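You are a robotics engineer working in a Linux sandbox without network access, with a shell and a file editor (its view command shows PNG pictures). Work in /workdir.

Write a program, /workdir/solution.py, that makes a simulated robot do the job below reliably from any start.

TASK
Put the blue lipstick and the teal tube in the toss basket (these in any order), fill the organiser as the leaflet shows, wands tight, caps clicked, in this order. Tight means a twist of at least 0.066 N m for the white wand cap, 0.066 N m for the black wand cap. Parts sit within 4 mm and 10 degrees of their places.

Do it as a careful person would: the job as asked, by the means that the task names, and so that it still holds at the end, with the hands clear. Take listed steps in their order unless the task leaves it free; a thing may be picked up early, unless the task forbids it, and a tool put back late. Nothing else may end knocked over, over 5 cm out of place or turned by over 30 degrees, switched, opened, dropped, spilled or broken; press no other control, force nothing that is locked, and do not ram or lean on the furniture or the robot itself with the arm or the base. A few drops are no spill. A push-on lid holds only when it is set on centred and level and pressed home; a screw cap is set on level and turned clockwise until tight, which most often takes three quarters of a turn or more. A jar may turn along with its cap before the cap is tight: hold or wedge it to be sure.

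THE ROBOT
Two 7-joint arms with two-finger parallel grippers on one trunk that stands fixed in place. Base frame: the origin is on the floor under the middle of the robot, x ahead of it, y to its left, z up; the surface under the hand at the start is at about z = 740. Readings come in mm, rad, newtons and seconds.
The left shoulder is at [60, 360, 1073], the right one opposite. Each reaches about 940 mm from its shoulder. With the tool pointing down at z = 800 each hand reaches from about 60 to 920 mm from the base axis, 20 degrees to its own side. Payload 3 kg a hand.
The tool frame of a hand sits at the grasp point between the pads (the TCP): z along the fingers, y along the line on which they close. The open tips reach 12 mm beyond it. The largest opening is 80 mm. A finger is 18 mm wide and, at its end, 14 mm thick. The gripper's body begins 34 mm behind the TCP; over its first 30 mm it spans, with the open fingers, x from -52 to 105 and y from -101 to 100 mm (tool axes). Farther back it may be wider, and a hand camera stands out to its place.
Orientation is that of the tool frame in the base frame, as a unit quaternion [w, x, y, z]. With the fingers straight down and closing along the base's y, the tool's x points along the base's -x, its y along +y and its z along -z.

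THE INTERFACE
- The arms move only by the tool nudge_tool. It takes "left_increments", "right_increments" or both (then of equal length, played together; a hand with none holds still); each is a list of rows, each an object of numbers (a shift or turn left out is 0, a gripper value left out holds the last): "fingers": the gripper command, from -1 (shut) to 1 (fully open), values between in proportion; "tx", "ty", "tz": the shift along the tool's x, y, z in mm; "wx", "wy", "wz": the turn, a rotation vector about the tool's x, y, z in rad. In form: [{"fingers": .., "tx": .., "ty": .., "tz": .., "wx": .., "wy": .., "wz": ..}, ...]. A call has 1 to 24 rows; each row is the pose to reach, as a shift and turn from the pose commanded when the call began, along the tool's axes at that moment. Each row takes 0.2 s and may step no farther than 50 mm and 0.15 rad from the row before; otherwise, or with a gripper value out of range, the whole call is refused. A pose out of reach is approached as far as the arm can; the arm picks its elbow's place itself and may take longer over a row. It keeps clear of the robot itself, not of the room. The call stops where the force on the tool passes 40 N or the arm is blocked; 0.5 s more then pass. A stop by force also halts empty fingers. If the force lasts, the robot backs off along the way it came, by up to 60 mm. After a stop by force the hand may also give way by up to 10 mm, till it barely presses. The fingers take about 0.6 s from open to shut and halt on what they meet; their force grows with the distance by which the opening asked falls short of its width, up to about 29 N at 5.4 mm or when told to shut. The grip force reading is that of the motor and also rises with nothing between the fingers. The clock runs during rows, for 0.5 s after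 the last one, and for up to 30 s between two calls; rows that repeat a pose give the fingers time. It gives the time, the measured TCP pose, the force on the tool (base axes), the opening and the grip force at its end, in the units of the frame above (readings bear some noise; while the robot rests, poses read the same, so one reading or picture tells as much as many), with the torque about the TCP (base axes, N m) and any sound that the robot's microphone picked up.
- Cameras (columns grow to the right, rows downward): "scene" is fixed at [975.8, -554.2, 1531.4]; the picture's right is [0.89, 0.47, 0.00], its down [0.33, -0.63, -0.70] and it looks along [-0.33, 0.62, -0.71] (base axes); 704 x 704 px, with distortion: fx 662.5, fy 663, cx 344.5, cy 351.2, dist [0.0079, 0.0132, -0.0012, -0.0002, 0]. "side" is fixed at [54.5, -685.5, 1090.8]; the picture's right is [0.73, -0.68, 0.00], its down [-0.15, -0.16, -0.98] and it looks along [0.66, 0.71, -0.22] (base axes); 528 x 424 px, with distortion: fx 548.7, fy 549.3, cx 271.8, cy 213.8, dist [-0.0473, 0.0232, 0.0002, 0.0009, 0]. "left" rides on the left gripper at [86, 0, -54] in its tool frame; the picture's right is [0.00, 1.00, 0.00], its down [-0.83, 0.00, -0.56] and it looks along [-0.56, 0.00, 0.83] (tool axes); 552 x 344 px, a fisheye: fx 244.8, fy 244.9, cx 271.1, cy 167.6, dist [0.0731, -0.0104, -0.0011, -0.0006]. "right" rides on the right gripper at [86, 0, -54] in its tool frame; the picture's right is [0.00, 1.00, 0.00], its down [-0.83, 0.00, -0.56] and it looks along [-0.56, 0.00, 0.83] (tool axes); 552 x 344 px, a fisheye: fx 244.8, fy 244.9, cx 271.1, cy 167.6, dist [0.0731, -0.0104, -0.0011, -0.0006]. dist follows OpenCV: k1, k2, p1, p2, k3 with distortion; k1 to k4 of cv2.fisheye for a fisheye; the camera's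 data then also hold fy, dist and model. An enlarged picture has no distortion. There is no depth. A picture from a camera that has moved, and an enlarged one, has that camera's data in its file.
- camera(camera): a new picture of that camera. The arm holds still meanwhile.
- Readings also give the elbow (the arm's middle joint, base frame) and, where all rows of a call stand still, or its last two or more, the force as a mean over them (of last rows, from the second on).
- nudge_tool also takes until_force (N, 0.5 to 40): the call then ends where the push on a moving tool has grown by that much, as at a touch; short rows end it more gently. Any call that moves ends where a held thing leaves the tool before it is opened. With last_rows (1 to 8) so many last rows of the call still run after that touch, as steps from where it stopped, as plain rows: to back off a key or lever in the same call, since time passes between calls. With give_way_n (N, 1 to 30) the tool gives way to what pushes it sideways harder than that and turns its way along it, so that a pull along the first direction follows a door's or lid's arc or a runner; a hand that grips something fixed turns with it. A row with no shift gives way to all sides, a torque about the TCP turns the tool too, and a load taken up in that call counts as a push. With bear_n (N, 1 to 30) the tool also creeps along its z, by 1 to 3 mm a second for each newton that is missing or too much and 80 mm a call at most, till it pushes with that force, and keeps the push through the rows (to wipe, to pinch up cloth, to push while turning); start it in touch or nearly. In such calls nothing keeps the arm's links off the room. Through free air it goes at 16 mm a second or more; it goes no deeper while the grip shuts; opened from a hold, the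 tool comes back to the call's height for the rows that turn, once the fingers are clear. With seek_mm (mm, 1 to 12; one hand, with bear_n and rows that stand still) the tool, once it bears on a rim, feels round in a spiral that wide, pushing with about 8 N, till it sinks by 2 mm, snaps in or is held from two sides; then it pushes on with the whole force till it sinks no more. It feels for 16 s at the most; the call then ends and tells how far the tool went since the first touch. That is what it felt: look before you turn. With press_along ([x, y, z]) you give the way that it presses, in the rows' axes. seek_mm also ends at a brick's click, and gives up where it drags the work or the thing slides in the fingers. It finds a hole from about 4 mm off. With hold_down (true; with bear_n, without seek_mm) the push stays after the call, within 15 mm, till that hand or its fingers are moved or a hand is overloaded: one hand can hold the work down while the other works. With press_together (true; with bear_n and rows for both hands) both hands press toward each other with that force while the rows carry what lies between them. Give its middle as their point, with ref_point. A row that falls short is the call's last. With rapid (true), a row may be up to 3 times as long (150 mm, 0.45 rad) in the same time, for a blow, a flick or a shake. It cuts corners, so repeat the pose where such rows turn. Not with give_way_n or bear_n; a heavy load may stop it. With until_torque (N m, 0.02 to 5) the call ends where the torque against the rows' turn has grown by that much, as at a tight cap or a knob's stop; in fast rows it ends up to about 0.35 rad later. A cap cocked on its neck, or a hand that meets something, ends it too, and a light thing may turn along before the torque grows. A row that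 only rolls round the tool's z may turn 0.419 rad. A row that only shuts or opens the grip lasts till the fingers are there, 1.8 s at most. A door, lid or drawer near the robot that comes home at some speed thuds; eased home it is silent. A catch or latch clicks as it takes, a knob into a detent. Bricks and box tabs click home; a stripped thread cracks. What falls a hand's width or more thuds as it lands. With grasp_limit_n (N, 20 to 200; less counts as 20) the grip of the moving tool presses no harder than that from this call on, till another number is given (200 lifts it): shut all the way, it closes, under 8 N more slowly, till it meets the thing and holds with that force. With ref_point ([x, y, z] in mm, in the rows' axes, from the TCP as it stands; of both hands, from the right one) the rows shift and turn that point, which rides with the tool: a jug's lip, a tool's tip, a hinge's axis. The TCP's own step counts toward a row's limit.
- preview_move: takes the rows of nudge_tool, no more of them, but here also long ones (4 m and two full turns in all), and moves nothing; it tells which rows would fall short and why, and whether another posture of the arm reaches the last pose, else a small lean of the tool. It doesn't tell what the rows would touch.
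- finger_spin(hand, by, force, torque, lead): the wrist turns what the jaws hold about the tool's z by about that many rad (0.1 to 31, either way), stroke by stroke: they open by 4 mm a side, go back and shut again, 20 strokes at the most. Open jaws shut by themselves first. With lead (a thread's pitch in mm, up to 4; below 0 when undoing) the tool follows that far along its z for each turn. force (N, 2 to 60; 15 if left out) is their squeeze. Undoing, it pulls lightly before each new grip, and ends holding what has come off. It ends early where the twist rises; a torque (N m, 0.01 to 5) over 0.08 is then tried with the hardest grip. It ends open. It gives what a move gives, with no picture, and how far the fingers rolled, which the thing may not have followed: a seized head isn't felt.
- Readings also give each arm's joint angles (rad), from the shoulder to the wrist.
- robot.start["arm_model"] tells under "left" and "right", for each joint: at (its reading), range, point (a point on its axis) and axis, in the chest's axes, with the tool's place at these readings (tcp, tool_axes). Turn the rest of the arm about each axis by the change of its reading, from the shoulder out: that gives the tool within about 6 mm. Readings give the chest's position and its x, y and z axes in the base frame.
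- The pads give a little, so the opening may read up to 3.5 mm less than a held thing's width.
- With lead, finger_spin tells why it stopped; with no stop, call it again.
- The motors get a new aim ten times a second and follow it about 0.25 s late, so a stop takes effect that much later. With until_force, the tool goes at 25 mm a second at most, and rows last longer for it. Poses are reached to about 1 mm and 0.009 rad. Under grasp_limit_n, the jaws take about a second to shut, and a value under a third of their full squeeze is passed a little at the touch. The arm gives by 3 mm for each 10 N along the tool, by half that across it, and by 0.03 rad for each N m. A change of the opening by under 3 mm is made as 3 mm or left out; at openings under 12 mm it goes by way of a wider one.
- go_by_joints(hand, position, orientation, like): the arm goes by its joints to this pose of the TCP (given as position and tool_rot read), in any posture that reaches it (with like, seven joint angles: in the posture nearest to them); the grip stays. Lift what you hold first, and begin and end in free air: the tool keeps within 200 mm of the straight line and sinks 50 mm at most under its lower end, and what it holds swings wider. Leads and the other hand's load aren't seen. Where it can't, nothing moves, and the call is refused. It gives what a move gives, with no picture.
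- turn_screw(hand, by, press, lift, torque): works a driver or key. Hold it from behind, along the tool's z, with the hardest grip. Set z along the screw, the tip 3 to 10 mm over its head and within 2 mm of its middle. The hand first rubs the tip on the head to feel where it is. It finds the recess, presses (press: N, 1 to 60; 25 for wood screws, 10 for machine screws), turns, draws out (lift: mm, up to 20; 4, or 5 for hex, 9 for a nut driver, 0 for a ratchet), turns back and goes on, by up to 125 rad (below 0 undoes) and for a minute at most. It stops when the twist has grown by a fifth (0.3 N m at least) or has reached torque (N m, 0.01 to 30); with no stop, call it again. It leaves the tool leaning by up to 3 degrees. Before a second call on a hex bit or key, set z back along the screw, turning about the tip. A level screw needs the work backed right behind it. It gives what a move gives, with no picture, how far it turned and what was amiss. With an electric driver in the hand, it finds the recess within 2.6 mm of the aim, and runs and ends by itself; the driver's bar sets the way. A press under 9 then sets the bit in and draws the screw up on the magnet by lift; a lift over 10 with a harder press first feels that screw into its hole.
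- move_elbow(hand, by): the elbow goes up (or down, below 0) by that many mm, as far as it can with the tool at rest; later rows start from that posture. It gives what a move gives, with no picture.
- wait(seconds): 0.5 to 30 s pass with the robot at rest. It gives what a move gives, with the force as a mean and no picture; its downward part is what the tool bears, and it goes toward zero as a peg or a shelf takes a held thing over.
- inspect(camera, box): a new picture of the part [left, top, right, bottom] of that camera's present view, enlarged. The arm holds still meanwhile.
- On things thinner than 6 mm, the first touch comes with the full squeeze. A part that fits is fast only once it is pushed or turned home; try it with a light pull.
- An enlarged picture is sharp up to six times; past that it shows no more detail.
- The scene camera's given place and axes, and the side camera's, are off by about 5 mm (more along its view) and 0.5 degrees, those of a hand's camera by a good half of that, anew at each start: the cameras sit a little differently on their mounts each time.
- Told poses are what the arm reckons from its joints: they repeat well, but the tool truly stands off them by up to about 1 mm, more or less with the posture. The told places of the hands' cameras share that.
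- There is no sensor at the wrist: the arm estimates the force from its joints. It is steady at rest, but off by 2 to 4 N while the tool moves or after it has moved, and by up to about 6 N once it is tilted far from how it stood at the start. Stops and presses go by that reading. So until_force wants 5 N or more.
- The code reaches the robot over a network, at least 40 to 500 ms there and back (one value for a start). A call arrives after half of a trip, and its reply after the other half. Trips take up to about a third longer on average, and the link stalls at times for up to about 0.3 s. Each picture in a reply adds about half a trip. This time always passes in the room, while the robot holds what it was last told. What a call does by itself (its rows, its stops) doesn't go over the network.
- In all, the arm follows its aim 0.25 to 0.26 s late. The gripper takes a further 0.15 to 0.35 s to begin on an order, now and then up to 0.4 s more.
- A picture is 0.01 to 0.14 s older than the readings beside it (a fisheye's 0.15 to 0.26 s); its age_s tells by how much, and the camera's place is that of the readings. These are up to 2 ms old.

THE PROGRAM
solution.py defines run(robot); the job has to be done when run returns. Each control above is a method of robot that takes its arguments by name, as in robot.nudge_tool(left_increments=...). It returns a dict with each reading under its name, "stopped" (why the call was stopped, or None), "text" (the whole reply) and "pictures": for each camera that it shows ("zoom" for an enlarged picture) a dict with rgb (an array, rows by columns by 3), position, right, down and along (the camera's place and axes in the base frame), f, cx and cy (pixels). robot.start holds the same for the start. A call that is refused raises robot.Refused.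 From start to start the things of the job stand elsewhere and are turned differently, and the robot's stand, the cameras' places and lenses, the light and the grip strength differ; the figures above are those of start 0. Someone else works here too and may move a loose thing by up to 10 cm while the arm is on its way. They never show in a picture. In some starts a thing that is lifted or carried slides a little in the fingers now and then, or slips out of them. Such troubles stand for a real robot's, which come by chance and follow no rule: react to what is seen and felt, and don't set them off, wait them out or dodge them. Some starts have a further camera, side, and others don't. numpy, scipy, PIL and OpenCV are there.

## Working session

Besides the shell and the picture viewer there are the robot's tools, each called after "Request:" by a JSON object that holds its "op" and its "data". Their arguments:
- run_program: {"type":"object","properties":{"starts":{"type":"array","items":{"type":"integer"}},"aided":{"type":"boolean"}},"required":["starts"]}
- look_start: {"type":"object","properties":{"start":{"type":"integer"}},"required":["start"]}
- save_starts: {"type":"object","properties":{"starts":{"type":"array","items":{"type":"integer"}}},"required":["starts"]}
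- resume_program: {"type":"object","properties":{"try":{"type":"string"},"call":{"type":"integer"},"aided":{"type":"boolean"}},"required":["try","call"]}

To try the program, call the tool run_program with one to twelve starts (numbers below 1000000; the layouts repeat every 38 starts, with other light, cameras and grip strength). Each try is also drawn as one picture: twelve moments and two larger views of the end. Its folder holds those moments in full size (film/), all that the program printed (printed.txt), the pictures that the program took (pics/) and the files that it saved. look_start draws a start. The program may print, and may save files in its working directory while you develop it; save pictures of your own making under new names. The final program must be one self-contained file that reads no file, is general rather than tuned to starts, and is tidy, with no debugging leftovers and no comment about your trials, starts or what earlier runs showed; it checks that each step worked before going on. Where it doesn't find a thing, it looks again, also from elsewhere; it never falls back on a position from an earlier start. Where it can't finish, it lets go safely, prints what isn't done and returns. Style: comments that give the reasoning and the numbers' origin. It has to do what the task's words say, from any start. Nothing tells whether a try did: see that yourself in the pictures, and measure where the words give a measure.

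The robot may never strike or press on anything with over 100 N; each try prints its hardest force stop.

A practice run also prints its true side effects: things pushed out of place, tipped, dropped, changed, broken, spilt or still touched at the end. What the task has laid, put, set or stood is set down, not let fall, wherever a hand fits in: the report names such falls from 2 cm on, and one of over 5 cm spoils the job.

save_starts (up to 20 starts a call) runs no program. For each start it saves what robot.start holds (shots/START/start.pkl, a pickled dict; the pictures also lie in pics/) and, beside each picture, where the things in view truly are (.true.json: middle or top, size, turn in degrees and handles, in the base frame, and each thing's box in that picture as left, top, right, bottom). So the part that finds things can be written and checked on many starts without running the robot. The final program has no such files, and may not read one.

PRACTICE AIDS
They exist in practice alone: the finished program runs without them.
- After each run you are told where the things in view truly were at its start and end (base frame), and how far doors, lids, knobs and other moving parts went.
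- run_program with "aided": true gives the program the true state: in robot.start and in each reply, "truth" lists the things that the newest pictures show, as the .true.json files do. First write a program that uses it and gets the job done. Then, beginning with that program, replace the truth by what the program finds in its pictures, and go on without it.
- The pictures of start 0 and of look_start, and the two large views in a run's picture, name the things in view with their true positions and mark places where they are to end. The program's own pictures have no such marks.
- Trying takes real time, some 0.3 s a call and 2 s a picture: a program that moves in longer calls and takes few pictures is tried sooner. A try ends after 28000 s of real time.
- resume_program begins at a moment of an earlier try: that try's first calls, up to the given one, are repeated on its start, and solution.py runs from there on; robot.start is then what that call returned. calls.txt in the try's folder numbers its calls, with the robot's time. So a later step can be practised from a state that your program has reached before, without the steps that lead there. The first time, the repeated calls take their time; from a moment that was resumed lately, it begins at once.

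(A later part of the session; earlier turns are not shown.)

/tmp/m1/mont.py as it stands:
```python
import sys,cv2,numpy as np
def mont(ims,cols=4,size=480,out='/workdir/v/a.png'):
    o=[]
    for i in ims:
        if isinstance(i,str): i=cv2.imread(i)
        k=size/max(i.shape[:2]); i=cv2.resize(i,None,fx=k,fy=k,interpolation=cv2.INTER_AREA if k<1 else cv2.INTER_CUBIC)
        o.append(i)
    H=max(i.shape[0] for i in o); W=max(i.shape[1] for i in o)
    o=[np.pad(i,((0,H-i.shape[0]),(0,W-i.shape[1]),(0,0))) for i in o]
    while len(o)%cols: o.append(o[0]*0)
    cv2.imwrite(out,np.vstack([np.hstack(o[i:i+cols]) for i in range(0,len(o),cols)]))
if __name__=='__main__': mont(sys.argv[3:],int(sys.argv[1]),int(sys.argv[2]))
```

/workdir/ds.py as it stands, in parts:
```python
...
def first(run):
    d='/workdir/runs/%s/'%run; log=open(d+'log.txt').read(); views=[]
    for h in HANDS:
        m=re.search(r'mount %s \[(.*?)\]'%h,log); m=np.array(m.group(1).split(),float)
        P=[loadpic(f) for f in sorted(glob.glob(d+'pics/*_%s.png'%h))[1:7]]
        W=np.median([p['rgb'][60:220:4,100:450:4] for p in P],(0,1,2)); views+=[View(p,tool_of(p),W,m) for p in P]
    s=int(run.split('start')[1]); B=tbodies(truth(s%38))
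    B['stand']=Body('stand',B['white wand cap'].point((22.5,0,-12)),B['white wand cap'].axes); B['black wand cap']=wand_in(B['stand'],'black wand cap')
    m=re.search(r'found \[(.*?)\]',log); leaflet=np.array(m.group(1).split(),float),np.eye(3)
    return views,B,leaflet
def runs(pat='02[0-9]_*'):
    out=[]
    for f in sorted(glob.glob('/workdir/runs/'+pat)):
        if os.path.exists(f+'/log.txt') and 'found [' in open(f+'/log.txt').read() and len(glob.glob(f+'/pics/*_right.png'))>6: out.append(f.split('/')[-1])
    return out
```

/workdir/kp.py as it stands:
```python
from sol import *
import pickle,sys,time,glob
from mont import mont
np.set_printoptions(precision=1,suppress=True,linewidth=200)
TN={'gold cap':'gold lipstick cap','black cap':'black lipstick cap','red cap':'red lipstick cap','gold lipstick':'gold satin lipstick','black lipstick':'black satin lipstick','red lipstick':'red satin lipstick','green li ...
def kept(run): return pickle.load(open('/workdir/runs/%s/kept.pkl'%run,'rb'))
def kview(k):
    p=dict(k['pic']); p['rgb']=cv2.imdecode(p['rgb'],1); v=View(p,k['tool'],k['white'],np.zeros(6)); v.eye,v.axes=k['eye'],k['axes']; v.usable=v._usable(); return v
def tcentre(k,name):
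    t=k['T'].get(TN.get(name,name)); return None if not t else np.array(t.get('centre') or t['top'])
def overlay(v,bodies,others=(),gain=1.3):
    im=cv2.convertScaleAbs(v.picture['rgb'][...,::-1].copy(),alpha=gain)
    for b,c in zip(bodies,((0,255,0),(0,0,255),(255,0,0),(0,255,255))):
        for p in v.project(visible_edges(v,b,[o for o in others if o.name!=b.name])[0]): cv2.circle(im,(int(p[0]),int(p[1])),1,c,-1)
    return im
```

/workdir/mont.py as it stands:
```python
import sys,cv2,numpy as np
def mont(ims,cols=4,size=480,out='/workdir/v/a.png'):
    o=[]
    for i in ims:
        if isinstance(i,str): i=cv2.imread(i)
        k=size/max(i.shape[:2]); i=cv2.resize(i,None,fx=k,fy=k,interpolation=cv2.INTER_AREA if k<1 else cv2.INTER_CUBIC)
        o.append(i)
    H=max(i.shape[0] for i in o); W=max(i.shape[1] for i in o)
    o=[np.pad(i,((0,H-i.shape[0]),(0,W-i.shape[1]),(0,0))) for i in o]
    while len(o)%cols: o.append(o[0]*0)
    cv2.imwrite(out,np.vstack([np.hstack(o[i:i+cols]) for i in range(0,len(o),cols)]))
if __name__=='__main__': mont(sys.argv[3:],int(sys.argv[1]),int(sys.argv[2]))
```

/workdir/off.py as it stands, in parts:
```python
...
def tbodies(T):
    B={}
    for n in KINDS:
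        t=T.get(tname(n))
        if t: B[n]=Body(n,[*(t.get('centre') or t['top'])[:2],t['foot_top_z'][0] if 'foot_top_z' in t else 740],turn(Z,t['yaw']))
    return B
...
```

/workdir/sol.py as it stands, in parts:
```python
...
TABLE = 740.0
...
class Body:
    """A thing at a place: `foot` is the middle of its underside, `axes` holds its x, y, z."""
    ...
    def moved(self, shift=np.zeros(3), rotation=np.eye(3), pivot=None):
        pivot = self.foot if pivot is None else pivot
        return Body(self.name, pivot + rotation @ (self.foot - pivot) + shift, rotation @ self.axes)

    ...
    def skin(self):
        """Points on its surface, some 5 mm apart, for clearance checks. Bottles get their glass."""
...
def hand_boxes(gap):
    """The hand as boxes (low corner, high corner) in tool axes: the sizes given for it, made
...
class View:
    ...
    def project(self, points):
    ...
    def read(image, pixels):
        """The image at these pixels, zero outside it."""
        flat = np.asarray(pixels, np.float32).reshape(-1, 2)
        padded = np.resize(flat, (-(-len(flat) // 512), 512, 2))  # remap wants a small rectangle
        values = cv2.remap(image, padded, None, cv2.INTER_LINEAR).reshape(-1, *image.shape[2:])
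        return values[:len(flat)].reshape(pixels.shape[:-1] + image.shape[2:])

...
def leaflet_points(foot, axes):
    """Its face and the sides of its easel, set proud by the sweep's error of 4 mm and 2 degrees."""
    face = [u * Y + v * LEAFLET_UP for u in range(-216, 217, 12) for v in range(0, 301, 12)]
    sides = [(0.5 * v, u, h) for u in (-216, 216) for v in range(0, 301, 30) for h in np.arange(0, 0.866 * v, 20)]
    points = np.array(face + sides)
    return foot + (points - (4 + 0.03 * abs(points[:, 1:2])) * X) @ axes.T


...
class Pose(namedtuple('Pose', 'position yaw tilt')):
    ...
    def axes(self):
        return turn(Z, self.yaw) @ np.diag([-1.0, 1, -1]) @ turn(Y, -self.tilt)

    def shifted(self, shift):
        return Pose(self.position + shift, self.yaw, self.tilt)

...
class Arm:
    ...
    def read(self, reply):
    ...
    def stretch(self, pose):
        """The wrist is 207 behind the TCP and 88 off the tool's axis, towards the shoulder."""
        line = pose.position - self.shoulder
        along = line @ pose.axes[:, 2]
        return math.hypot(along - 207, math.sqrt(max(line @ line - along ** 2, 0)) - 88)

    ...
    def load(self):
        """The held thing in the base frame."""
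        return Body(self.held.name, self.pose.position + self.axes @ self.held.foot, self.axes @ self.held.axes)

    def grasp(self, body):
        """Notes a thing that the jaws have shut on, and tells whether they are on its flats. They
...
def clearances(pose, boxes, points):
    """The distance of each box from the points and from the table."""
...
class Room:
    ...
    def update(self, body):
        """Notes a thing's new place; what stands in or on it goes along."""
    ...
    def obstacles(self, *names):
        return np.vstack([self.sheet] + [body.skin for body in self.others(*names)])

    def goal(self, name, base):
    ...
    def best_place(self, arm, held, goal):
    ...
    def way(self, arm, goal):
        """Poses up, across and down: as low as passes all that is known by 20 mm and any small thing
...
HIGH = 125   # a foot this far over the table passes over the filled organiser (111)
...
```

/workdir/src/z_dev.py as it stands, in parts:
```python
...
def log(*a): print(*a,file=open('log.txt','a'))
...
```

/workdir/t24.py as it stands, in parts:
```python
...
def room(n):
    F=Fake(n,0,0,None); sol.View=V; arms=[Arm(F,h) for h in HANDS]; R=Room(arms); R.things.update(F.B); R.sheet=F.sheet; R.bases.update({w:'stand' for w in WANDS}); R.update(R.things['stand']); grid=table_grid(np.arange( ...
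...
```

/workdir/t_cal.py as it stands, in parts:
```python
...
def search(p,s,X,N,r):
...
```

```bash
cd /workdir && cat > t36.py <<'E'
from t24 import *
from kp import kept
F,R=room(44%38)
K=[k for k in kept('025_start44') if k['n']==335][0]
R.things.clear(); R.things.update({n:Body(n,f,a) for n,f,a in K['others']})
R.sheet=leaflet_points(np.array([808.4,105.7,740]),np.eye(3))
arm=R.arms[0]; arm.pose=Pose(np.array([521.2,-167.1,813.6]),-46,25); arm.axes=arm.pose.axes; arm.gap=18.4
b=R.things.pop('purple lip cream'); arm.grasp(b.moved(20*Z))
g=R.goal('purple lip cream','organiser'); p=R.best_place(arm,arm.held,g); print(p.cost,p.pose)
pose=p.pose; back=pose.axes[:,2]/pose.axes[2,2]; hi=pose.shifted((TABLE+HIGH-g.foot[2])*back); print(hi, arm.stretch(hi), arm.stretch(arm.pose))
boxes=np.vstack([hand_boxes(arm.gap),[[arm.held.skin.min(0),arm.held.skin.max(0)]]])
print(clearances(hi,boxes,R.obstacles()),clearances(hi,boxes,R.sheet))
try: print(len(R.way(arm,hi)))
except Trouble as e: print(e)
E
python t36.py
```

```text
1.1177016148367842 Pose(position=array([701.4, 127.6, 803.6]), yaw=np.float64(-172.75862722084938), tilt=24.9999869606973)
Pose(position=array([754.6, 134.3, 918.6]), yaw=np.float64(-172.75862722084938), tilt=24.9999869606973) 732.5354708776129 544.3213020412331
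[30.  30.  30.  30.  30.  30.  30.  30.  30.  30.  29.7 30.  30.  30. ] [30.  30.  30.  30.  30.  30.  30.  30.  30.  30.  29.7 30.  30.  30. ]
there is no clear way for the hand
```

```bash
cd /workdir && cat mont.py && cat > fd.py <<'E'
"""Falls of the collection runs: list of dicts(run,name,survey,close,low,T)"""
from kp import *
import re
def falls(pat='02[45]_*'):
    out=[]
    for d in sorted(glob.glob('/workdir/runs/'+pat)):
        run=d.split('/')[-1]; K=kept(run); log=open(d+'/log.txt').read()
        names=[re.sub(r' \{.*','',l.split('FELL ')[1]).replace('unknown ','') for l in log.split('\n') if 'FELL' in l]
        tags=sorted({k['tag'] for k in K if k['tag'].startswith('survey')},key=lambda t:int(t[6:]))
        leaflet=np.array(re.search(r'found \[(.*?)\]',log).group(1).split(),float),np.eye(3)
        ns=[]; n=0
        for l in log.split('\n'):
            m=re.search(r'#(\d+)',l)
            if m: n=int(m.group(1))
            if 'FELL' in l: ns.append(n)
        for name,n in zip(names,ns):
            t=min(tags,key=lambda t:abs([k for k in K if k['tag']==t][0]['n']-n)); S=[k for k in K if k['tag']==t]
            out.append(dict(run=run,name=name,survey=S,close=[k for k in K if k['tag']=='close '+name],low=[k for k in K if k['tag']=='low '+name],T=S[0]['T'],leaflet=leaflet))
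    return out
if __name__=='__main__':
    F=falls(); pickle.dump(F,open('falls.pkl','wb'))
    for i,f in enumerate(F):
        t=f['T'].get(TN.get(f['name'],f['name'])); 
        if t and (t['tilt'] or t['foot_top_z'][0]>760 and 'cap' not in f['name'] or abs(t['foot_top_z'][0]-770)<1): print(i,f['run'][5:],f['name'],t['tilt'],len(f['close']),len(f['low']),end=' | ')
E
python fd.py
```

```text
import sys,cv2,numpy as np
def mont(ims,cols=4,size=480,out='/workdir/v/a.png'):
    o=[]
    for i in ims:
        if isinstance(i,str): i=cv2.imread(i)
        k=size/max(i.shape[:2]); i=cv2.resize(i,None,fx=k,fy=k,interpolation=cv2.INTER_AREA if k<1 else cv2.INTER_CUBIC)
        o.append(i)
    H=max(i.shape[0] for i in o); W=max(i.shape[1] for i in o)
    o=[np.pad(i,((0,H-i.shape[0]),(0,W-i.shape[1]),(0,0))) for i in o]
    while len(o)%cols: o.append(o[0]*0)
    cv2.imwrite(out,np.vstack([np.hstack(o[i:i+cols]) for i in range(0,len(o),cols)]))
if __name__=='__main__': mont(sys.argv[3:],int(sys.argv[1]),int(sys.argv[2]))Traceback (most recent call last):
  File "/workdir/fd.py", line 21, in <module>
    F=falls(); pickle.dump(F,open('falls.pkl','wb'))
  File "/workdir/fd.py", line 8, in falls
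    names=[re.sub(r' \{.*','',l.split('FELL ')[1]).replace('unknown ','') for l in log.split('\n') if 'FELL' in l]
                              ~~~~~~~~~~~~~~~~^^^
IndexError: list index out of range
```

```bash
cd /workdir && sed -i "s/if 'FELL' in l\]/if 'FELL ' in l]/; s/if 'FELL' in l: ns/if 'FELL ' in l: ns/" fd.py && sed -i "s/def falls(pat='02\[45\]_\*')/def falls(pat='025_*')/" fd.py && python fd.py
```

```text
0 tart32 blue lipstick 90 4 0 | 5 tart32 black lipstick 40 4 0 | 6 tart32 red lipstick 90 4 0 | 7 tart32 green lipstick 90 4 2 | 8 tart32 gold cap 0 4 2 | 9 tart32 black cap 89 4 5 | 11 tart33 blue lipstick 90 4 0 | 12 tart33 pink lip cream 90 4 0 | 14 tart33 purple lip cream 90 4 0 | 15 tart33 white wand cap 90 4 0 | 17 tart33 gold lipstick 25 4 0 | 21 tart33 gold cap 90 4 5 | 22 tart33 black cap 0 4 4 | 23 tart33 red cap 0 4 5 | 24 tart35 blue lipstick 90 4 0 | 27 tart35 purple lip cream 0 4 0 | 31 tart35 black lipstick 90 4 0 | 37 tart37 orange lip cream 36 4 0 | 41 tart37 black lipstick 62 4 0 | 50 tart42 purple lip cream 90 4 0 | 51 tart42 brown lip cream 90 4 0 | 57 tart42 red cap 89 4 4 | 59 tart44 teal tube 98 4 0 | 60 tart44 pink lip cream 90 4 0 | 62 tart44 white wand cap 90 4 0 | 70 tart48 teal tube 0 4 0 | 73 tart48 white wand cap 90 4 0 | 74 tart48 black wand cap 90 4 0 | 75 tart48 gold lipstick 90 4 0 | 77 tart48 red lipstick 90 4 0 | 80 tart48 black cap 0 4 5 | 82 tart49 blue lipstick 90 4 0 | 83 tart49 teal tube 98 4 0 | 87 tart49 white wand cap 90 4 0 | 
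```

```bash
cd /workdir && cat > t37.py <<'E'
from kp import *
F=pickle.load(open('falls.pkl','rb'))
ims=[]
for a in sys.argv[2:]:
    f=F[int(a)]
    for k in (f['close'][:int(sys.argv[1])] if int(sys.argv[1])>0 else f['low'][:-int(sys.argv[1])]):
        im=overlay(kview(k),[]); cv2.putText(im,a,(5,25),0,.9,(0,0,255),2); ims.append(im)
mont(ims,6,300)
E
python t37.py 2 5 17 37 41 12 57 15 73 74 59 7 21
```

```text
(no output)
```

View /workdir/v/a.png

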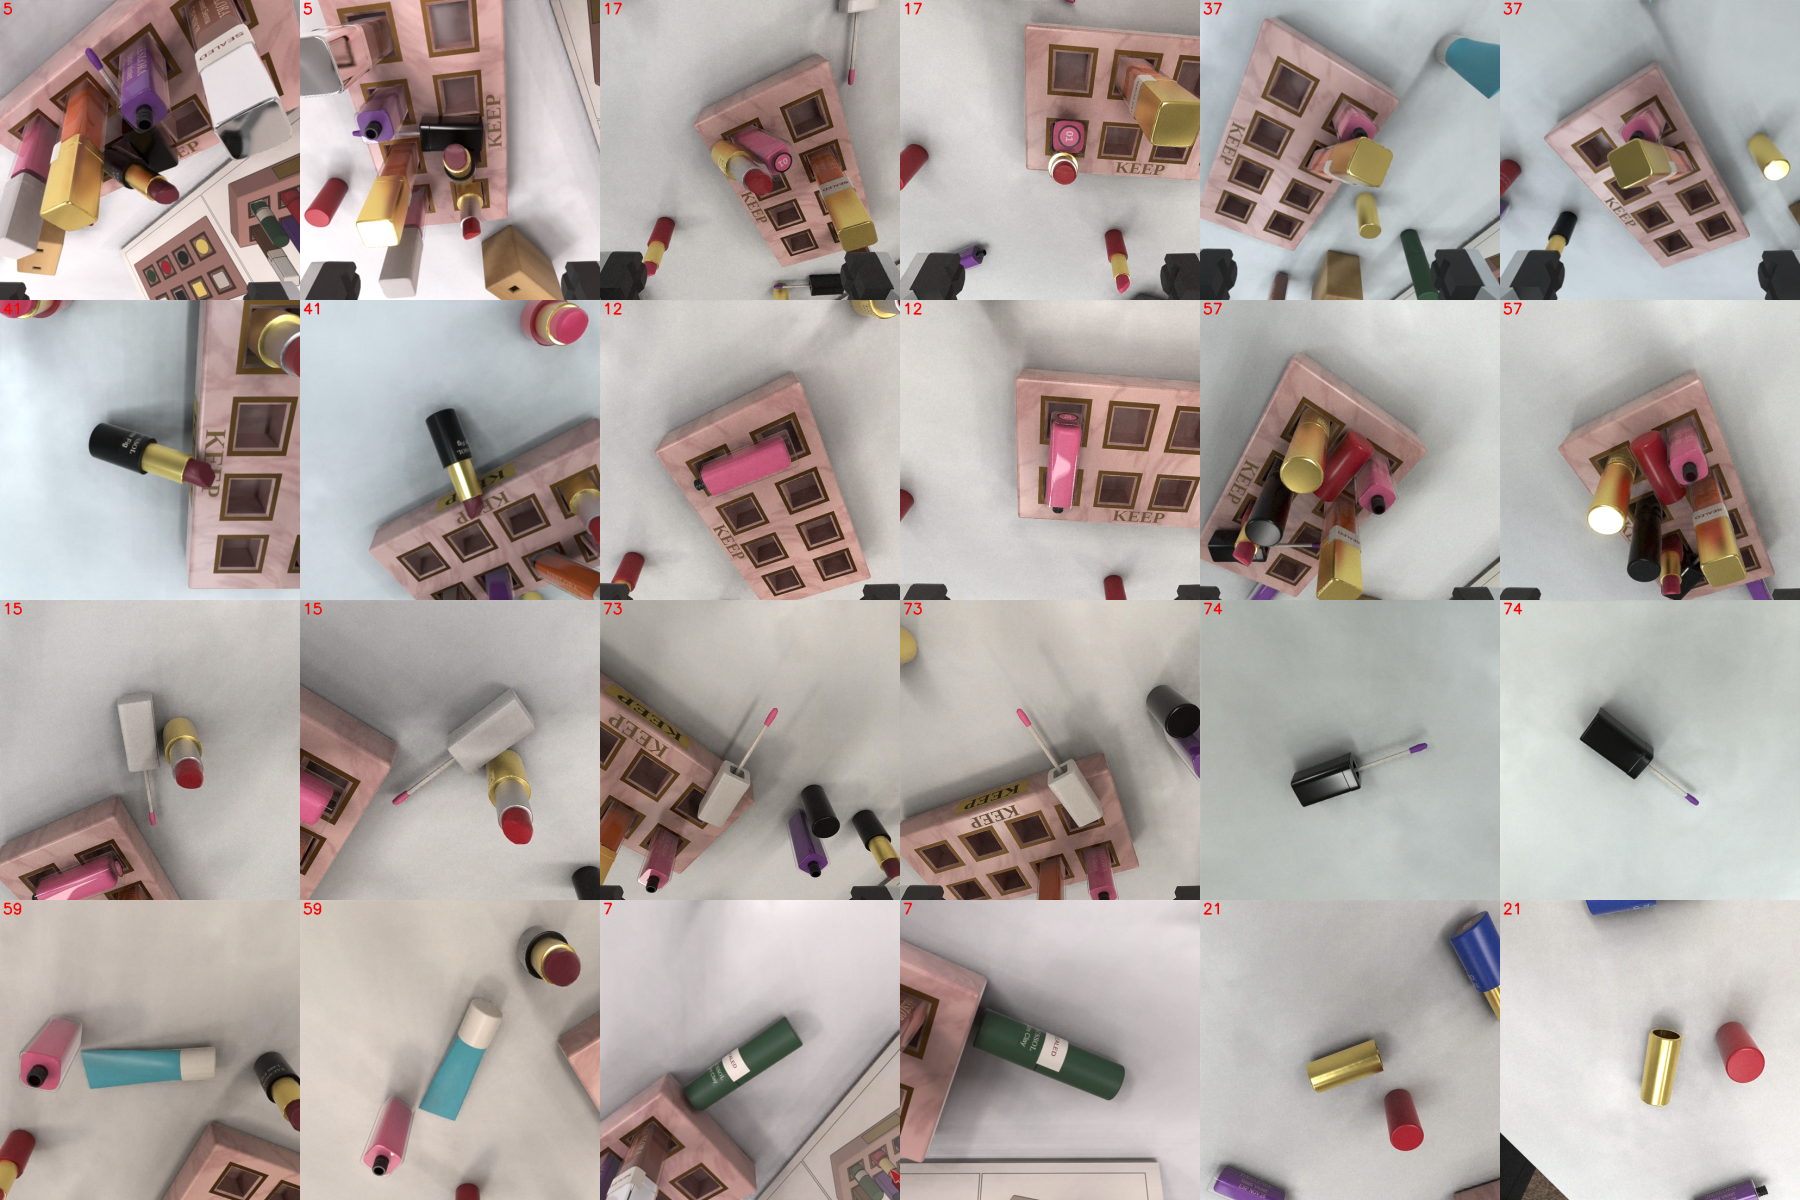

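```bash
cd /workdir && cat > t38.py <<'E'
from kp import *
F=pickle.load(open('falls.pkl','rb'))
ims=[]
for a in sys.argv[1:]:
    f=F[int(a)]; c=tcentre(f,f['name'])
    for k in f['close']+f['low']:
        v=kview(k); im=overlay(v,[],gain=1.6); p=v.project(c).astype(int); h=int(v.picture['f']/np.linalg.norm(c-v.eye)*(45 if 'green' in f['name'] else 30))
        im=cv2.getRectSubPix(im,(2*h,2*h),tuple(map(float,p))); im=cv2.resize(im,(200,200),interpolation=cv2.INTER_AREA); cv2.putText(im,a+k['tag'][0],(5,15),0,.5,(0,0,255),1); ims.append(im)
    while len(ims)%9: ims.append(ims[0]*0)
mont(ims,9,200)
E
python t38.py 7 9 21 57 22
```

```text
(no output)
```

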